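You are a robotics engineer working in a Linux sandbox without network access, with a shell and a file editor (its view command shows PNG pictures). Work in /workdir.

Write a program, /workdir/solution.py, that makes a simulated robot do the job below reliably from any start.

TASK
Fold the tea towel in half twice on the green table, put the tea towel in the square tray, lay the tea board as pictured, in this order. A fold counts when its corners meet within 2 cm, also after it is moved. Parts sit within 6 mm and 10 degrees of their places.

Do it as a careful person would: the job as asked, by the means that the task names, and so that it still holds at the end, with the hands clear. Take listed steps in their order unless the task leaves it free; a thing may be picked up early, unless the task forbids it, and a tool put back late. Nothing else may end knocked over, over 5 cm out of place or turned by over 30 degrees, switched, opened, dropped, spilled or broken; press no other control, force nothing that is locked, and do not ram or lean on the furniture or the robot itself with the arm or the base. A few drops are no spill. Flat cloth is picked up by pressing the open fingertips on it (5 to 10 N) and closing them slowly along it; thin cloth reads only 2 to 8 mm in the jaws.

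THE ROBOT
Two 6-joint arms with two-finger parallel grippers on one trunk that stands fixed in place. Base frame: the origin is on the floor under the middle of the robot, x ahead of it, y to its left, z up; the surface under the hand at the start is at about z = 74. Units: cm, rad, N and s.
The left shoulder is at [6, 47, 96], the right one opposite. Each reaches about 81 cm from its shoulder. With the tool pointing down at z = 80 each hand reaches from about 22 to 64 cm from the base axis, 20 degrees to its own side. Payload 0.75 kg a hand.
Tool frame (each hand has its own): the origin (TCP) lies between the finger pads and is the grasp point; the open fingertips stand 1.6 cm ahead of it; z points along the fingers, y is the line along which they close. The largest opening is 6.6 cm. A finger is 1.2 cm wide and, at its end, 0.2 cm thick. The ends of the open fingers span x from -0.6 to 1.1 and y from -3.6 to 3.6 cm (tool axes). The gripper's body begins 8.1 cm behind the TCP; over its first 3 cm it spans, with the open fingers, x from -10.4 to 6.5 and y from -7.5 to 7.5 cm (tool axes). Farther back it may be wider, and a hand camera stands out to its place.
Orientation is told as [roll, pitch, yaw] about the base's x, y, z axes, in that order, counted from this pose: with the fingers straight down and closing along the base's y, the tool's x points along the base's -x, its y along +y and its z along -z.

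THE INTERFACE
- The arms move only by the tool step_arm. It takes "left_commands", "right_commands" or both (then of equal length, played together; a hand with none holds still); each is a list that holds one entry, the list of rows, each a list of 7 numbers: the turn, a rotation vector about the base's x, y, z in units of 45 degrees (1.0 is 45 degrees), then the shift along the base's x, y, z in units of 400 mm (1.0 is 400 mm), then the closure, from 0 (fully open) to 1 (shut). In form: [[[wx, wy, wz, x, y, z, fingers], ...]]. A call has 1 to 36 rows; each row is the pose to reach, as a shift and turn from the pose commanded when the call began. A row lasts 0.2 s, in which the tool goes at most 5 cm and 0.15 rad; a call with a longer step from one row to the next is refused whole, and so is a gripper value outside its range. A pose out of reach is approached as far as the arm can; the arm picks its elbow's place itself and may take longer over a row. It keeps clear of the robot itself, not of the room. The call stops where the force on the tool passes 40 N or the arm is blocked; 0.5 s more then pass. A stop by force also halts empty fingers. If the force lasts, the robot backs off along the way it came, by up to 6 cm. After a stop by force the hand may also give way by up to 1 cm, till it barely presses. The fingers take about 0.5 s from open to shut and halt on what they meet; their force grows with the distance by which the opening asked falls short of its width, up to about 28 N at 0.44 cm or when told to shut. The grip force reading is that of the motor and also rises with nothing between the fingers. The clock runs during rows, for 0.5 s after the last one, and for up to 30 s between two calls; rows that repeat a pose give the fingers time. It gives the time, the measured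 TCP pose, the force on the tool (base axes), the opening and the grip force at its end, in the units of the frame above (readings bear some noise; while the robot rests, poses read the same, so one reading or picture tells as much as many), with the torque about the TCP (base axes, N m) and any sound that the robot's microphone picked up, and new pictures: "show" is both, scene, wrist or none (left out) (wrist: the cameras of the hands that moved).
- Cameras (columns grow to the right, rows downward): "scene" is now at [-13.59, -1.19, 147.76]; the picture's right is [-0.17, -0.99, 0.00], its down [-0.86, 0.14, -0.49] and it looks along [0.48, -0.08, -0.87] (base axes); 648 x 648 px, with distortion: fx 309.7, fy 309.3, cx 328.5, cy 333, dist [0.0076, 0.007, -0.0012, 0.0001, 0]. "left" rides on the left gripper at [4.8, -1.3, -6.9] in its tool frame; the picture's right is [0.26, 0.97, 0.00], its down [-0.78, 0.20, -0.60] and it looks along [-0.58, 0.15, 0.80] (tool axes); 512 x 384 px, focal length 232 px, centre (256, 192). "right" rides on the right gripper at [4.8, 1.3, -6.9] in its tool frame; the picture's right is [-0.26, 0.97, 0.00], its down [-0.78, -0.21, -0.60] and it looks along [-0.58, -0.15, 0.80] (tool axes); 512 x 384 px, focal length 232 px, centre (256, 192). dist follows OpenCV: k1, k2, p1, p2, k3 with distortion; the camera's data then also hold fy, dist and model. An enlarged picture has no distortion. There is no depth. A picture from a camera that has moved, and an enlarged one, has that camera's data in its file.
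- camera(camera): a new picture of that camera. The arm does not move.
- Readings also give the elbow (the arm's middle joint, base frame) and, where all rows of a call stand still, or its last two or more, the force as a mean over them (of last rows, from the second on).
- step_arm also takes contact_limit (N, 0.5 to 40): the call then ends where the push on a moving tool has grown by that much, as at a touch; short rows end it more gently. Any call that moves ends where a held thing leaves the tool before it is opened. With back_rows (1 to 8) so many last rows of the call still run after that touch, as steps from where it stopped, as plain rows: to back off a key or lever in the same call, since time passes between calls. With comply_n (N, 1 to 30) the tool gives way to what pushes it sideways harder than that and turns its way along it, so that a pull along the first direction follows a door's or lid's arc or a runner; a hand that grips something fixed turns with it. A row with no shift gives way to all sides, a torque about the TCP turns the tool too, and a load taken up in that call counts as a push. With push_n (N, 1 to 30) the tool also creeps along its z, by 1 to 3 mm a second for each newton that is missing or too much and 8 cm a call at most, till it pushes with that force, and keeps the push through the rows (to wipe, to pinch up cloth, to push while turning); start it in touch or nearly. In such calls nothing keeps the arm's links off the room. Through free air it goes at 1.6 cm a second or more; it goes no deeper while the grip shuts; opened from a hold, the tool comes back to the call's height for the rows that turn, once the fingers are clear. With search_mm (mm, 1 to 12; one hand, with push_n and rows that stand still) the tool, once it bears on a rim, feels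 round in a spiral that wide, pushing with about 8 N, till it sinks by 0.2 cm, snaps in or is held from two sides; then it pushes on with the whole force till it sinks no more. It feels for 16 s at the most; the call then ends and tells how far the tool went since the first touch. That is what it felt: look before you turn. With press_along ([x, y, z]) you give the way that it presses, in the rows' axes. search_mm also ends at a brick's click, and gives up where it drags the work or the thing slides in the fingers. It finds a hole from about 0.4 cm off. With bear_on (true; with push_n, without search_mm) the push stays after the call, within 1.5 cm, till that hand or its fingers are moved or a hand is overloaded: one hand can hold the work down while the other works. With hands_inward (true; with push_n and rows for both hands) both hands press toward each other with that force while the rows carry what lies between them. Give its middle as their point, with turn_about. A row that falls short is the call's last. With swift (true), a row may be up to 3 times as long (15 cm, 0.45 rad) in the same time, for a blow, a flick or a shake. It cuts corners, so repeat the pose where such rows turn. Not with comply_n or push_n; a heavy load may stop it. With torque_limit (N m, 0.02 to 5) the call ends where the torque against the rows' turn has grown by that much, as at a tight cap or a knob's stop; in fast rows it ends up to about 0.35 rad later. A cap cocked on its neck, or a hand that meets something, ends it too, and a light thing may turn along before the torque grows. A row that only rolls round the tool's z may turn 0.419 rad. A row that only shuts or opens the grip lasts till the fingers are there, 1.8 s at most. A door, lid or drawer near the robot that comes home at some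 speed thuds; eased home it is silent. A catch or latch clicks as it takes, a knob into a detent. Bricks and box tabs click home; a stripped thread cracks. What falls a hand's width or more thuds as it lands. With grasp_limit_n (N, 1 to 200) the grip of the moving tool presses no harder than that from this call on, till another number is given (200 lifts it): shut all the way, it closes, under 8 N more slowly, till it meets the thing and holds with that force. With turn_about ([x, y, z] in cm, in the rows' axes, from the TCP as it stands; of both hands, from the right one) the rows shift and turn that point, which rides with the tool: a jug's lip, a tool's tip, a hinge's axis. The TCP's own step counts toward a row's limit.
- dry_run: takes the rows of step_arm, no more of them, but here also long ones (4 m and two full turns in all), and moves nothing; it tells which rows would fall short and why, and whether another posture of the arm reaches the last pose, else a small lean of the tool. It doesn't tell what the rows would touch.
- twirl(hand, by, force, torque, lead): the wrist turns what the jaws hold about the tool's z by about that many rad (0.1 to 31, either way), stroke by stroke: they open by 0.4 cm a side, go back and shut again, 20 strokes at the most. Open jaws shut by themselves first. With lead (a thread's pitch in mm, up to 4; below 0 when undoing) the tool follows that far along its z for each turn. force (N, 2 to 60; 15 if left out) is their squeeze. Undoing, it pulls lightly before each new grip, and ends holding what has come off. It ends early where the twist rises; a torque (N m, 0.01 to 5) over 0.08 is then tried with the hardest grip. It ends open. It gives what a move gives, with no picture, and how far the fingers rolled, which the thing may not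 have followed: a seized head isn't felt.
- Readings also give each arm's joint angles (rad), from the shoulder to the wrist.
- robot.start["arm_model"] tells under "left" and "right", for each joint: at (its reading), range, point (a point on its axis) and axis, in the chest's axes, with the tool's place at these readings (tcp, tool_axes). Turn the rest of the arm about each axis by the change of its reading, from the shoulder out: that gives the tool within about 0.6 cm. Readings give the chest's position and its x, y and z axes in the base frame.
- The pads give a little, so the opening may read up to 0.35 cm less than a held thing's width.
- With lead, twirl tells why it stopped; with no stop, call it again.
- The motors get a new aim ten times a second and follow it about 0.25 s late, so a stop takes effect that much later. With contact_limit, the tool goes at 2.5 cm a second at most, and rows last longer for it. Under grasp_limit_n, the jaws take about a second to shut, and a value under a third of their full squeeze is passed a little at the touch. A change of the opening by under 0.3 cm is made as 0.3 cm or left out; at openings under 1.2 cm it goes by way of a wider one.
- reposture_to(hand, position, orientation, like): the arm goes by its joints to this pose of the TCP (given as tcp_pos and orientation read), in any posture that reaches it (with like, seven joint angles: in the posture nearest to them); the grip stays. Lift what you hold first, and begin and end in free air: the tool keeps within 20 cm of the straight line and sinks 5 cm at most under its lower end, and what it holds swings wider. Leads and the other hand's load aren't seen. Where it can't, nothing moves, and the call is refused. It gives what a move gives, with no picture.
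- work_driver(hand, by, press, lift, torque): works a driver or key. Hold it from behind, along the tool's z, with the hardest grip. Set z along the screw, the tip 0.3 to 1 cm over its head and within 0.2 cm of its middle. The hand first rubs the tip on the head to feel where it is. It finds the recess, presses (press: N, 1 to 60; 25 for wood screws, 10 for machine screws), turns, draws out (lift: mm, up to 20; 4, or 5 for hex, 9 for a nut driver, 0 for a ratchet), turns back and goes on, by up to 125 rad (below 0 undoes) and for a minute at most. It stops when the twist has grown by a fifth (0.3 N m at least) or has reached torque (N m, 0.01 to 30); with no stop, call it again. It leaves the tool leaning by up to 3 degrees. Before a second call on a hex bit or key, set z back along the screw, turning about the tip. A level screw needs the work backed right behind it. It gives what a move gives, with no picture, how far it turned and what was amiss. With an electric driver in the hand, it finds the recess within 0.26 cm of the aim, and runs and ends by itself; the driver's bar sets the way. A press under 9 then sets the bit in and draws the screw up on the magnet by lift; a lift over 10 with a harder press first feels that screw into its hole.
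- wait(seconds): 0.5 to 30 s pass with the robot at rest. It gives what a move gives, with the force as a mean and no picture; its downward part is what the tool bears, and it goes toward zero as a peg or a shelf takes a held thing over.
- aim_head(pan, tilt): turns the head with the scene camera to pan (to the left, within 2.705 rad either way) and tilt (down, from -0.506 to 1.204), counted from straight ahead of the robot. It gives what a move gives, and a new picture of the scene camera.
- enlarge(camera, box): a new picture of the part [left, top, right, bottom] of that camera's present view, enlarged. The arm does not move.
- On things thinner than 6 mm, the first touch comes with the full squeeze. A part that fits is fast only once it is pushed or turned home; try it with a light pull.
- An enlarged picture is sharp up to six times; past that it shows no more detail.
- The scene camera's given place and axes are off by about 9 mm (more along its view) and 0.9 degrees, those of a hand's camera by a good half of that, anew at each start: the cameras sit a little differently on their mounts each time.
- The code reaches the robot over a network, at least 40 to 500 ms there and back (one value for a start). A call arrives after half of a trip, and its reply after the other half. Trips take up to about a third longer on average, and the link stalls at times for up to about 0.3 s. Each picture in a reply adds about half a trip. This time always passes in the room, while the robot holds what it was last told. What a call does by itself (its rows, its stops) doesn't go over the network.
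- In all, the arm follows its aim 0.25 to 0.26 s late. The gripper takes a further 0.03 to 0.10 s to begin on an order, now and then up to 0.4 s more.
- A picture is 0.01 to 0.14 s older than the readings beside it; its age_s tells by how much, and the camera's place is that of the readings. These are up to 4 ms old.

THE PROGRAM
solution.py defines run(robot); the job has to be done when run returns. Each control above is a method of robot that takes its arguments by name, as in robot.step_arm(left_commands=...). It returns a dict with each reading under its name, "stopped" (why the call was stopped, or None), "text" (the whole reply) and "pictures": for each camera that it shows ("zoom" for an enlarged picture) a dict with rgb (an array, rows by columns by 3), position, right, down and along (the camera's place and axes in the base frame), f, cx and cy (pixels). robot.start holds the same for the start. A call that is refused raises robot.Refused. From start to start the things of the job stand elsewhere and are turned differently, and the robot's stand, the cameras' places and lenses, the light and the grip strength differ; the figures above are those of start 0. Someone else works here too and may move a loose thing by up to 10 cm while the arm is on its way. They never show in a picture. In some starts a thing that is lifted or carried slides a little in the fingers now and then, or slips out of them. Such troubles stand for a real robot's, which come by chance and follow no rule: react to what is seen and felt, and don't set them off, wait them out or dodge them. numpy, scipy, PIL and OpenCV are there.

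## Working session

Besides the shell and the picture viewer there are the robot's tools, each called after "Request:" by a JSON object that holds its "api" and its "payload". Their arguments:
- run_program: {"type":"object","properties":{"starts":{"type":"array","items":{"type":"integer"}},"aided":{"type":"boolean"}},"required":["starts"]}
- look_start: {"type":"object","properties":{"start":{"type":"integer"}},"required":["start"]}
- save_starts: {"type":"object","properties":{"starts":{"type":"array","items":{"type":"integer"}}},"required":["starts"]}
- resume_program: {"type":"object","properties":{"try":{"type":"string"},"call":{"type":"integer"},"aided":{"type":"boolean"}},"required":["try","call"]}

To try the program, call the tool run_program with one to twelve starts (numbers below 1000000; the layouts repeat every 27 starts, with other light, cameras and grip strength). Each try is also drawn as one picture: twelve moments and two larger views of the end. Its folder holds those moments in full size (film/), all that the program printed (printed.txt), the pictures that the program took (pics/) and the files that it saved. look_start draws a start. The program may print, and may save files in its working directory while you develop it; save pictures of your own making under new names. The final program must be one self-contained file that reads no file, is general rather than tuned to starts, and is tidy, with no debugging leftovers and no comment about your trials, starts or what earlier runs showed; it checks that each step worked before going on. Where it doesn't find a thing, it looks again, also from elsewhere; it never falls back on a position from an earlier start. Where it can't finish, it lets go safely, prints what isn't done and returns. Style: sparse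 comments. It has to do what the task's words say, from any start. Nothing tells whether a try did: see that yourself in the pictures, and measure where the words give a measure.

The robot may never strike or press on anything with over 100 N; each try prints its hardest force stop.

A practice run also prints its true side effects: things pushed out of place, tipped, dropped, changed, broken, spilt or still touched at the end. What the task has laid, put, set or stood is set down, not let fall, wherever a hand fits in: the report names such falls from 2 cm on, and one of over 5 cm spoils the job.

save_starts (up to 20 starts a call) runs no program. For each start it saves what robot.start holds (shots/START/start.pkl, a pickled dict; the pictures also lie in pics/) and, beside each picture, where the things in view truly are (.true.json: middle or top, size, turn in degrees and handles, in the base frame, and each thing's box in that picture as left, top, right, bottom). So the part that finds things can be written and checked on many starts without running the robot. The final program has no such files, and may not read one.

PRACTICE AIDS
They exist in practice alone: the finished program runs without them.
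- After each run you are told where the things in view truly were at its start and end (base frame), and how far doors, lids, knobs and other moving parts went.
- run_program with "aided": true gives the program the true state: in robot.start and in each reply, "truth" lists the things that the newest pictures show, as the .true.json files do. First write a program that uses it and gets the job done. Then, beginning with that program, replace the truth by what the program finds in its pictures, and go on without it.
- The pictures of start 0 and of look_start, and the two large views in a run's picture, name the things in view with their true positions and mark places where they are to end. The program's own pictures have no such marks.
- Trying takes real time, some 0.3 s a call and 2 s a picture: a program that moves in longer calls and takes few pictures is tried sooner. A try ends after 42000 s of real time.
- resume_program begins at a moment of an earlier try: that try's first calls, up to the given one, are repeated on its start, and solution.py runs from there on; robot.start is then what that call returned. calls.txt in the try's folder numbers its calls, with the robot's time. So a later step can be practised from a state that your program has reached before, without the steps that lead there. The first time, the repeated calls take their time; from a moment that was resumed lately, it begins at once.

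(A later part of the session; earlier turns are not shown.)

View /workdir/pics/a.png

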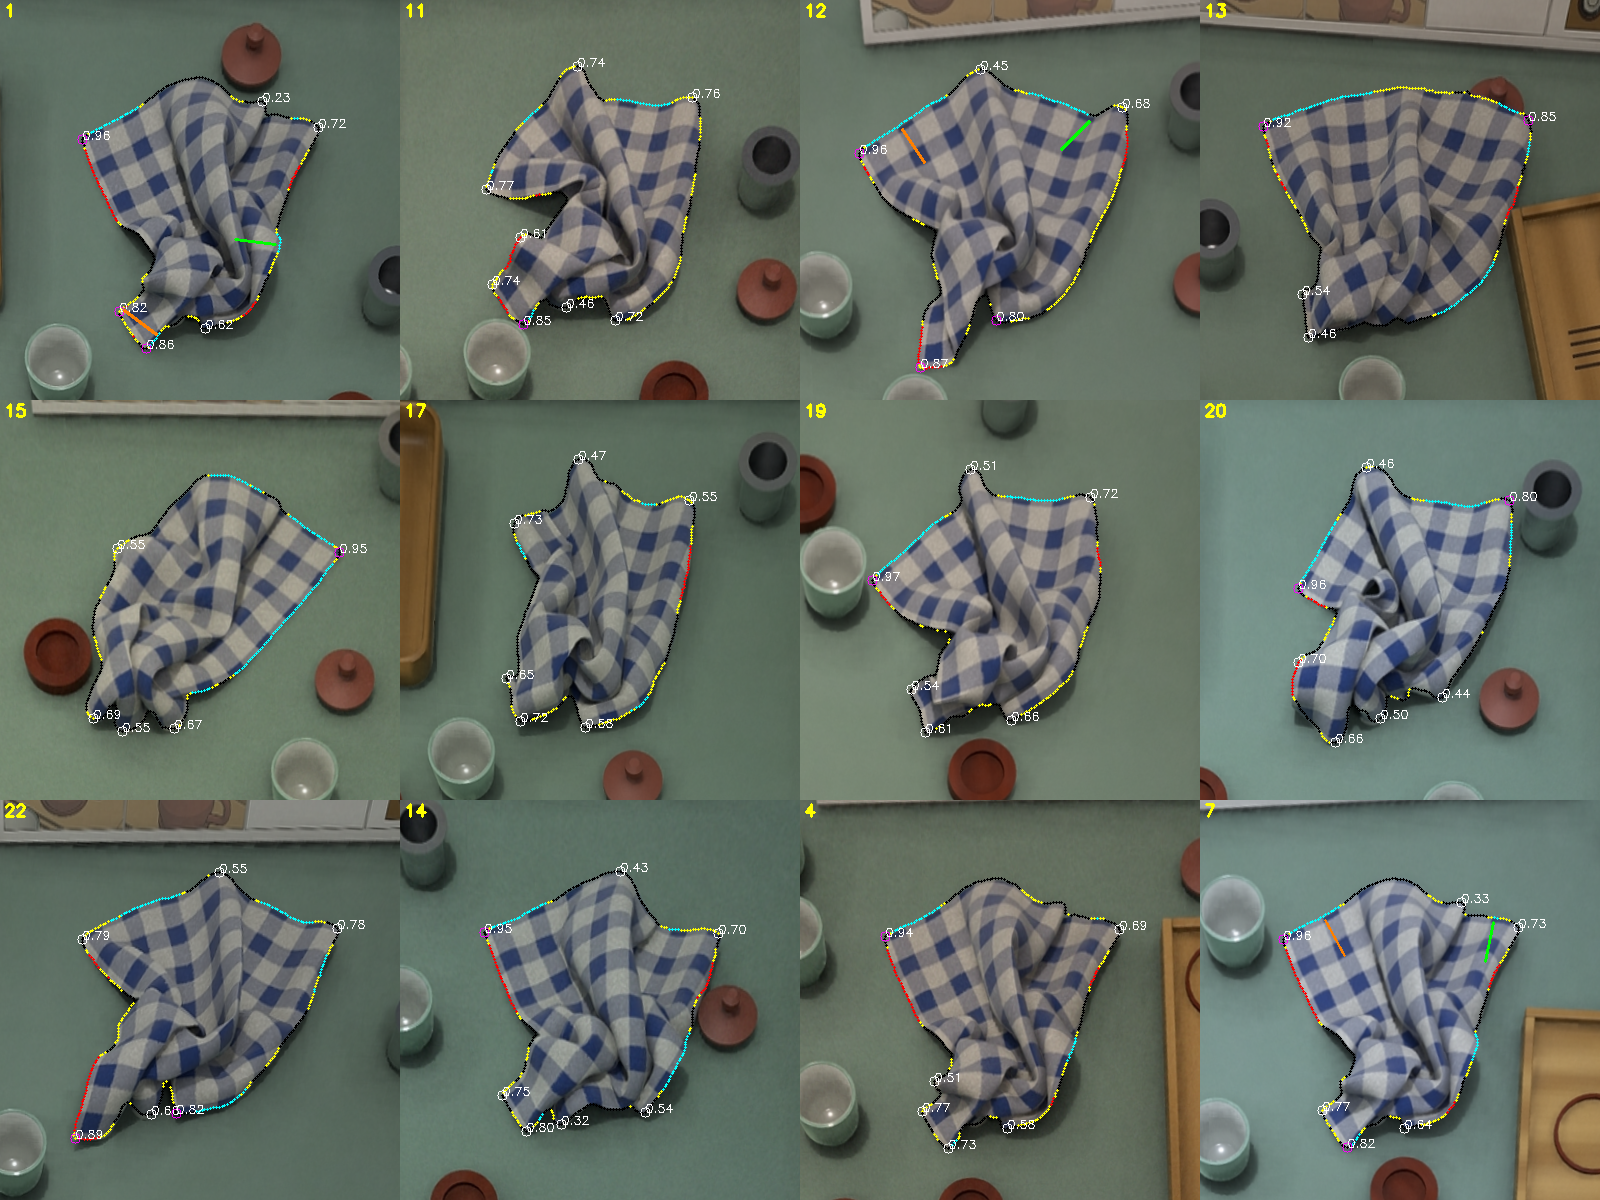

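```bash
cd /workdir; ls; wc -l src/*.py; cat build.sh
```

```text
L.py
build.sh
calfit.py
calmod.py
calmod2.py
calplan.py
calrep.py
col.py
cv.py
data
det.py
exp
fake.py
fr.py
fz.py
kin.py
kinfit.py
last.sh
mont.py
obs.pkl
pics
plans.py
potp.py
prof.py
runs
sc.py
shots
show_truth.py
sight.pkl
slots
solution.py
src
start0
t.py
tp.py
vis.py
zz.py
  460 src/a_core.py
  195 src/b_board.py
  129 src/c_things.py
  164 src/d_scene.py
  133 src/e_porter.py
  263 src/f_hands.py
  141 src/g_cloth.py
  399 src/h_folder.py
 1884 total
#!/bin/bash
# build.sh            -> final; build.sh exp/eN.py -> with dev hooks
cd /workdir
if [ -z "$1" ]; then cat src/*.py > solution.py; else cat src/*.py exp/dev.py "$@" > solution.py; fi
python3 -c "import ast;ast.parse(open('solution.py').read())"
```

```bash
cd /workdir; cat src/h_folder.py
```

```text
# ---------------------------------------------------------------- handling the towel

PAD = np.array([0.5, 0.0, TIP])
SIDE = {"left": 1, "right": -1}
AHEAD = np.array([1.0, 0.0])
PRESSING = {"press_along": [0, 0, -1]}
PITCHES = np.radians([0, 12, 22, 30, 36, 42, 48, 54, -12, -22, -30])


def touching(point, axes):
    return point - axes @ PAD, axes


def holding(hand, xy, height, yaw, lean=np.zeros(2)):
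    """The pose with the fingertips at a point, leant along a vector and as much farther out as the reach needs."""
    point = at(xy, TABLE + height)
    leans = lean + np.arange(0, 1.3, 0.01)[:, None] * heading(bearing(hand, point))
    fingers = at(unit(leans) * np.sin(norm(leans))[:, None], -np.cos(norm(leans)))
    stretch = norm(point - (HAND_LENGTH + TIP) * fingers - SHOULDER[hand])
    lean = leans[np.argmin(np.maximum(stretch, 57.0))]
    return touching(point, tool(yaw, norm(lean), angle_of(lean)))


def hand_gap(step):
    left, right = (position + gripper_points(4.0)[0] @ axes.T for position, axes in step.values())
    return cdist(left, right).min()


def raised(step, height):
    return {hand: (position + height * UP, axes) for hand, (position, axes) in step.items()}


def blend(first, last, part):
    return first + part * (last - first)


@dataclass
class Grip:
    """A place to pinch the cloth. The fingers close across the yaw and lean along it."""
    xy: np.ndarray
    yaw: float
    pitch: float = 0.0
    tilt: float = 0.0

    def pose(self, height=0.0):
        axes = turn(self.tilt * at(heading(self.yaw), 0.0)) @ tool(self.yaw, self.pitch, self.yaw)
        return touching(at(self.xy, TABLE + height + 0.6 * abs(np.sin(self.pitch))), axes)

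    @property
    def lean(self):
        return self.pitch * heading(self.yaw)


def poses(grips, height=0.0):
    return {hand: grip.pose(height) for hand, grip in grips.items()}


class Folder:
    """Spreads the towel, folds it twice and lays it in the tray."""

    def __init__(self, rig, scene, porter):
        self.rig, self.scene, self.porter = rig, scene, porter
        self.place = scene.folding_place()
        self.home = self.place - 2.3 * AHEAD
        self.room = None

    def prepare(self):
        """Look over the table, clear the folding place and see how the towel lies."""
        self.scene.survey()
        self.porter.clear(within(at(self.place, 0.0), FOLDING_SIZE, MAP.xy))
        self.room = Room(self.scene.heights(towel=0))
        if not self.scene.towel.any():
            raise Trouble("the towel is not in sight")
        return self.look(MAP.outline(self.scene.towel))

    def look(self, points, margin=3.0, floor=TABLE):
        view = self.rig.look("scene", at(points, floor), margin)
        middle = (np.min(points, 0) + np.max(points, 0)) / 2
        return Cloth(view, middle, floor, grown(self.scene.pixels_of_things(view), 3))

    def effort(self, steps, opening=4.0):
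        """What a series of poses of one or both hands costs; infinite if one is blocked or out of reach."""
        worst = max(strain(hand, *pose) for step in steps for hand, pose in step.items())
        if worst > 1:
            return np.inf
        spare = min(self.room.spare(*pose, opening) for step in steps for pose in step.values())
        gap = min(hand_gap(step) for step in steps) if len(steps[0]) == 2 else np.inf
        if spare < 0.1 or gap < 2.4:
            return np.inf
        return 1.5 * worst ** 2 + 3 * max(0, 1 - spare) + 0.5 * max(0, 4 - gap)

    def grips_at(self, hand, xy, yaw, turns=(0.0,)):
        """The ways to pinch at a point with their costs, the best first."""
        grips = [(Grip(xy, yaw + turned, pitch), 1.5 * abs(turned) + abs(pitch)) for turned in turns for pitch in PITCHES]
        ways = [(cost + self.effort([{hand: grip.pose()}]), grip) for grip, cost in grips]
        return sorted((way for way in ways if way[0] < np.inf), key=lambda way: way[0])

    def follow(self, steps, **options):
        """Go through poses; tells whether that went undisturbed."""
        return not self.rig.move({hand: [(*step[hand], None) for step in steps] for hand in steps[0]}, **options)

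    def tips(self, hand):
        position, axes = self.rig.pose(hand)
        return position + axes @ PAD

    def holds(self, hand):
        return self.rig.closure[hand] == 1 and 0.08 < self.rig.opening(hand) < 2.0

    def pinch(self, grips, width, push=6.0, sweep=np.zeros(2)):
        """Press the open fingertips on the cloth and close them, moving by sweep meanwhile."""
        rig = self.rig
        rig.move({hand: [(*grip.pose(15), width), (*grip.pose(4), None)] for hand, grip in grips.items()})
        empty = grips
        for attempt in range(3):
            if not all(self.follow([poses(empty, height)], rows=2) for height in (2, 0.7)):
                return False
            rig.move({hand: [(None, None, None)] for hand in empty}, rows=5, push_n=push + attempt, **PRESSING)
            rig.move({hand: [(rig.position(hand) + at(sweep, 0.0), None, 0.0)] for hand in empty},
                     rows=6, push_n=push + attempt, grasp_limit_n=200, **PRESSING)
            empty = {hand: grip for hand, grip in empty.items() if not self.holds(hand)}
            if not empty or sweep.any():
                break
            rig.move({hand: [(rig.position(hand) + 3 * UP, None, None), (None, None, width + 0.4 * (attempt + 1))]
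                      for hand in empty}, rows=2)
        return not empty

    def release(self, hands, width=3.0, sweep=np.zeros(2)):
        """Open the fingers, moving by sweep meanwhile, and take the hands away."""
        rig = self.rig
        dips = {hand: width / 2 * abs(rig.axes(hand)[2, 1]) for hand in hands}
        rig.move({hand: [(rig.position(hand) + at(sweep, dips[hand]), None, width)] for hand in hands}, rows=4)
        rig.move({hand: [(rig.position(hand) + 3 * UP - 3 * rig.axes(hand)[:, 2], None, None)] for hand in hands}, rows=2)
        rig.park()

    def put_down(self):
        """Lay down whatever the hands still hold, on the folding place."""
        rig = self.rig
        hands = [hand for hand in HANDS if self.holds(hand)]
        if len(hands) == 1 and self.tips(hands[0])[2] > TABLE + 8:
            rig.park([other(hands[0])])
            return self.trail(hands[0])
        if hands:
            rig.move({hand: [(rig.position(hand) - max(self.tips(hand)[2] - TABLE - 2, 0) * UP, None, None)]
                      for hand in hands}, speed=2.5)
        return self.release(HANDS)

    # ------------------------------------------------------------ spreading

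    def trail(self, hand):
        """Let the towel hang from one hand and draw it out across the folding place."""
        tips = self.tips(hand)
        start, end = self.place + [-16, -5 * SIDE[hand]], self.place + [16, 8 * SIDE[hand]]
        yaw = bearing(hand, self.home)
        lift = [holding(hand, xy, height, yaw) for xy, height in ((blend(tips[:2], self.home, 0.7), 33), (start, 40), (start, 40))]
        lay = [holding(hand, blend(start, end, part), height, yaw)
               for part, height in ((0, 36), (0.15, 29), (0.4, 19), (0.7, 9), (0.95, 3), (1, 1.0))]
        if self.follow([{hand: pose} for pose in lift], speed=3):
            self.follow([{hand: pose} for pose in lay], speed=2.2)
        self.release([hand])

    def spread_by_one(self, cloth, attempt):
        """Draw the towel out by a corner, or by what looks most like one."""
        ways = []
        for index, bend, match in cloth.tips:
            inward = left_of(cloth.tangents[index])
            xy = cloth.outline[index] + (4.5 if match > 0.9 else 2.5) * inward
            for hand in HANDS:
                for cost, grip in self.grips_at(hand, xy, bearing(hand, xy), (0.0, -0.6, 0.6))[:1]:
                    ways.append((0.1 * cost - match - 0.1 * bend - 0.3 * (match > 0.9), hand, grip))
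        if not ways:
            raise Trouble("the towel is out of reach")
        _, hand, grip = sorted(ways, key=lambda way: way[0])[attempt % 3 % len(ways)]
        if self.pinch({hand: grip}, 3.6):
            self.follow([{hand: grip.pose(4)}, {hand: holding(hand, blend(grip.xy, cloth.middle, 0.6), 18, grip.yaw, grip.lean)}], speed=2.5)
        self.put_down()

    def hanging(self, along, height, span, sense):
        """Both hands holding a hem across the folding place, some way along the stroke."""
        centre = self.home + sense * along * AHEAD
        return {hand: holding(hand, centre + [0, side * span / 2], height, -side * np.pi / 2, [0, -side * 0.55])
                for hand, side in SIDE.items()}

    def lifting(self, grips, middle, sense):
        """From the pinches up to where the towel hangs free with its hem across."""
        centre = (grips["left"].xy + grips["right"].xy) / 2
        chord = grips["left"].xy - grips["right"].xy
        span, spin = norm(chord) - 0.6, wrap(np.pi / 2 - angle_of(chord))
        steps = [poses(grips, 3)]
        for xy, height, part in ((blend(centre, middle, 0.3), 10, 0.05), (blend(centre, middle, 0.7), 18, 0.2),
                                 (blend(middle, self.home, 0.2), 24, 0.4), (blend(middle, self.home, 0.5), 28, 0.6),
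                                 (blend(middle, self.home, 0.8), 30, 0.8), (self.home, 30, 1.0)):
            across = heading(angle_of(chord) + part * spin)
            steps.append({})
            for hand, side in SIDE.items():
                grip = grips[hand]
                yaw = grip.yaw + part * (spin + wrap(-side * np.pi / 2 - spin - grip.yaw))
                lean = blend(grip.lean, -side * 0.55 * across, min(1, 2 * part))
                steps[-1][hand] = holding(hand, xy + side * span / 2 * across, height, yaw, lean)
        return steps, span

    def laying(self, span, sense):
        stroke = ((-15, 30), (-15, 30), (-15, 27.5), (-11, 24.5), (-4, 19), (4, 12), (11, 6), (14.3, 3.5), (14.3, 0.9))
        return [self.hanging(along, height, span, sense) for along, height in stroke]

    def plan_spreading(self, cloth):
        """The best way to take a hem with both hands: the grips, the sense of the stroke, the hem's length."""
        plans = []
        for worth, first, second, way in cloth.hem_pairs():
            if plans and max(plan[0] for plan in plans) > worth - 3:
                break
            for sense, hands in ((1, HANDS[::-1]), (-1, HANDS)):
                ways = {}
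                for hand, index, toward in zip(hands, (first, second), (1, -1)):
                    tangent = cloth.tangents[index]
                    xy = cloth.outline[index] + 2.1 * left_of(tangent)
                    ways[hand] = self.grips_at(hand, xy, angle_of(toward * tangent), (0.0, -0.25, 0.25, -0.5, 0.5))[:14]
                both = [(a + b, {"left": left, "right": right}) for a, left in ways["left"] for b, right in ways["right"]]
                both = [(cost + self.effort([poses(grips)]), grips) for cost, grips in sorted(both, key=lambda way: way[0])
                        if hand_gap(poses(grips)) > 2.4]
                for cost, grips in sorted(both, key=lambda way: way[0])[:3]:
                    steps, span = self.lifting(grips, cloth.middle, sense)
                    cost += self.effort(steps + self.laying(max(span, 18), sense), 0.5)
                    if cost < np.inf:
                        plans.append((worth - cost, grips, sense, way))
                        break
        return max(plans, key=lambda plan: plan[0])[1:] if plans else None

    def stretch(self, span, most, sense):
        """Move the hands apart till the hem between them is taut; gives their distance."""
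        if most - span < 2.5:
            return span
        self.follow([self.hanging(0, 30, span + 1.5, sense)], speed=0.3)
        self.follow([self.hanging(0, 30, most, sense)], speed=0.25, contact_limit=5)
        return norm(self.tips("left") - self.tips("right")) - 0.5

    def spread_by_two(self, cloth, grips, sense, way):
        """Lift the towel by a hem and lay it down in one stroke that smooths it."""
        steps, span = self.lifting(grips, cloth.middle, sense)
        if self.pinch(grips, 3.4) and self.follow(steps, speed=2.5, spin=0.1):
            span = self.stretch(span, min(1.1 * way - 0.5, 25), sense)
            if all(map(self.holds, HANDS)) and self.follow(self.laying(span, sense), speed=2.2):
                return self.release(HANDS)
        return self.put_down()

    def lies_flat(self, cloth, leniency):
        if cloth.mask.sum() * cloth.grid.step ** 2 < 0.9 * TOWEL ** 2:
            return False
        sides, stray, lack = cloth.flaws(TOWEL, TOWEL)
        return np.abs(sides).max() < 1.0 * leniency and stray < 0.8 * leniency and lack < 1.0 * leniency

    def spread(self):
        for attempt in range(12):
            cloth = self.prepare()
            if self.lies_flat(cloth, 1 + 0.15 * attempt):
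                return cloth
            plan = self.plan_spreading(cloth) if attempt % 5 < 4 else None
            if plan is None:
                self.spread_by_one(cloth, attempt)
            else:
                self.spread_by_two(cloth, *plan)
        raise Trouble("the towel could not be spread")

    # ------------------------------------------------------------ folding

    def halving(self, grips, strip):
        """Lift the towel by its middle line, turn that to point ahead and lay both halves down to its left."""
        centre = (grips["left"].xy + grips["right"].xy) / 2
        chord = grips["right"].xy - grips["left"].xy

        def step(xy, height, part):
            yaw = blend(angle_of(chord), 0.0, part)
            return {hand: holding(hand, xy - side * (norm(chord) / 2 - 0.2) * heading(yaw), height, yaw,
                                  grips[hand].lean * (1 - part)) for hand, side in SIDE.items()}

        start = strip + [0, 9.5]
        lift = [step(centre, height, 0) for height in (3, 10, 16)]
        lift += [step(blend(centre, start, part), 16, part) for part in (*np.linspace(0.1, 1, 10), 1, 1)]
        stroke = ((8, 13), (2, 8.5), (-3, 4), (-6.5, 1.5), (-6.6, 0.7))
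        return lift, [step(strip + [0, y], height, 1) for y, height in stroke]

    def fold_once(self, cloth):
        near_left, near_right, far_right, far_left = cloth.corners
        across = unit(near_right + far_right - near_left - far_left)
        grips = {}
        for hand, near, far in (("left", near_left, far_left), ("right", near_right, far_right)):
            inward = SIDE[hand] * across
            middle = cloth.stripe_edge((near + far) / 2, unit(far - near), inward)
            ways = self.grips_at(hand, middle + 1.5 * inward, angle_of(across))
            if not ways:
                return False
            grips[hand] = ways[0][1]
        plans = []
        for shift in np.arange(-8, 8.1, 2):
            strip = self.home + [0, shift]
            lift, lay = self.halving(grips, strip)
            later = min(self.effort([poses(self.end_grips(strip + SQUARE[1:3] * [TOWEL, TOWEL / 2], pitch))])
                        for pitch in END_PITCHES)
            plans.append((self.effort([poses(grips)] + lift + lay, 3.0) + min(later, 20) + 0.05 * abs(shift), lift, lay))
        cost, lift, lay = min(plans, key=lambda plan: plan[0])
        if cost < np.inf and self.pinch(grips, 3.0) and self.follow(lift, speed=2.5, spin=0.09) and self.follow(lay, speed=1.5):
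            self.release(HANDS)
            return True
        self.put_down()
        return False

    def end_grips(self, ends, pitch):
        """Grips on the near end of the halved towel; the outer fingers come down on the table and sweep up both layers."""
        across = unit(ends[0] - ends[1])
        xy = {"left": ends[0] - 3.0 * across, "right": ends[1] + 1.4 * across}
        return {hand: Grip(xy[hand] - (HEM - 2) * left_of(across), angle_of(-side * across), pitch, -side * 0.035)
                for hand, side in SIDE.items()}

    def fold_again(self, cloth):
        """Lift the halved towel by its near end, lay its far half down toward the robot and the near half on that."""
        ends = cloth.corners[:2]
        across = unit(ends[0] - ends[1])
        ahead = -left_of(across)
        cost, pitch = min((self.effort([poses(self.end_grips(ends, pitch))]) + pitch, pitch) for pitch in END_PITCHES)
        grips = self.end_grips(ends, pitch)
        if cost == np.inf or not self.pinch(grips, 4.0, 8.0, 2.0 * ahead):
            self.release(HANDS)
            return False
        offsets = {hand: (self.tips(hand)[:2] - ends.mean(0)) @ across for hand in HANDS}

        def steps(origin, across, stroke):
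            return [{hand: holding(hand, origin - along * left_of(across) + offsets[hand] * across, height,
                                   angle_of(-side * across), -side * pitch * across) for hand, side in SIDE.items()}
                    for along, height in stroke]

        origin, square = self.home * AHEAD + [-TOWEL / 2, ends[:, 1].mean()], left_of(AHEAD)
        going = self.follow(steps(ends.mean(0), across, ((4, 4), (13, 20)))
                            + steps(origin, square, ((13, 29.5), (0, 29.5), (0, 29.5), (0, 29.5))), speed=2.5)
        going = going and self.follow(steps(origin, square, ((0, 27), (4, 24), (11, 19.5), (19, 12.5))), speed=2)
        origin = origin + 2 * AHEAD
        for stroke in (((14.5, 10.5), (10.5, 9), (7, 6.5), (5.5, 4.5)), ((HEM, 2.5), (HEM - 0.5, 1.2))):
            if going:
                origin, across = self.near_end(origin)
                going = self.follow(steps(origin, across, stroke), speed=1.3)
        if not going:
            self.put_down()
            return False
        self.release(HANDS, 4.0, 2.0 * left_of(across))
        return True

    def near_end(self, expected):
        """The middle and direction of the towel's near end, while the hands hold the other end above it."""
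        cloth = self.look(expected + np.array([[-3.0, -8.0], [14.0, 8.0]]))
        point, outward = cloth.side(-AHEAD, -0.3, 0.3)
        across = -left_of(outward)
        depth = (point - cloth.outline) @ outward
        aside = (cloth.outline[(depth > 1.0) & (depth < 3.5)] - point) @ across
        return point + (aside.min() + aside.max()) / 2 * across, across

    # ------------------------------------------------------------ into the tray

    def carrying(self, hand, grip, corner, ahead, yaw):
        """Lift the folded towel by its corners and trail it into the tray, where it is to lie at a yaw."""
        spin = wrap(yaw - angle_of(ahead))
        turned = rz(spin)[:2, :2]
        taken = grip.xy + 2.3 * ahead
        inward = corner + TOWEL / 4 * (ahead - left_of(ahead)) - taken
        end = self.scene.tray[:2] - turned @ inward
        diagonal = unit(inward)
        start = end + 14.5 * turned @ diagonal
        lift = [holding(hand, taken + along * diagonal, height, grip.yaw, grip.lean) for along, height in ((1, 3.5), (5, 11), (6, 24))]
        lift += [holding(hand, blend(taken + 6 * diagonal, start, part), 24, grip.yaw + part * spin, grip.lean * (1 - part))
                 for part in (0.2, 0.4, 0.6, 0.8, 1, 1, 1)]
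        lay = [holding(hand, end + along * turned @ diagonal, height, grip.yaw + spin)
               for along, height in ((14.5, 17), (12, 13.5), (7.5, 9), (3, 4.5), (0, 3), (0, 1.6))]
        return [{hand: pose} for pose in lift], [{hand: pose} for pose in lay], turned @ ahead

    def to_tray(self, cloth):
        ends = cloth.corners[:2]
        across = unit(ends[0] - ends[1])
        ahead = -left_of(across)
        xy = ends[0] - 3.2 * across + 1.2 * ahead
        plans = []
        for hand in HANDS:
            for facing in (-1, 1):
                for cost, grip in self.grips_at(hand, xy, angle_of(facing * across))[:1]:
                    grip.tilt = 0.05 * facing
                    for quarter in range(4):
                        lift, lay, lying = self.carrying(hand, grip, ends[0], ahead, self.scene.tray[2] + quarter * np.pi / 2)
                        leaning = 1 + lay[-1][hand][1][2, 2]
                        plans.append((cost + self.effort(lift + lay, 1.0) + 5 * leaning, hand, grip, lift, lay, lying))
        cost, hand, grip, lift, lay, lying = min(plans, key=lambda plan: plan[0], default=(np.inf,) * 6)
        if cost == np.inf:
            raise Trouble("there is no way to the tray")
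        if self.pinch({hand: grip}, 4.6, 8.0, 2.3 * ahead) and self.follow(lift, speed=2.5) and self.follow(lay, speed=1.5):
            self.release([hand], 3.6, -1.8 * lying)
            return True
        self.put_down()
        return False


HEM = 3.0
END_PITCHES = np.radians([32, 36, 40, 44])
```

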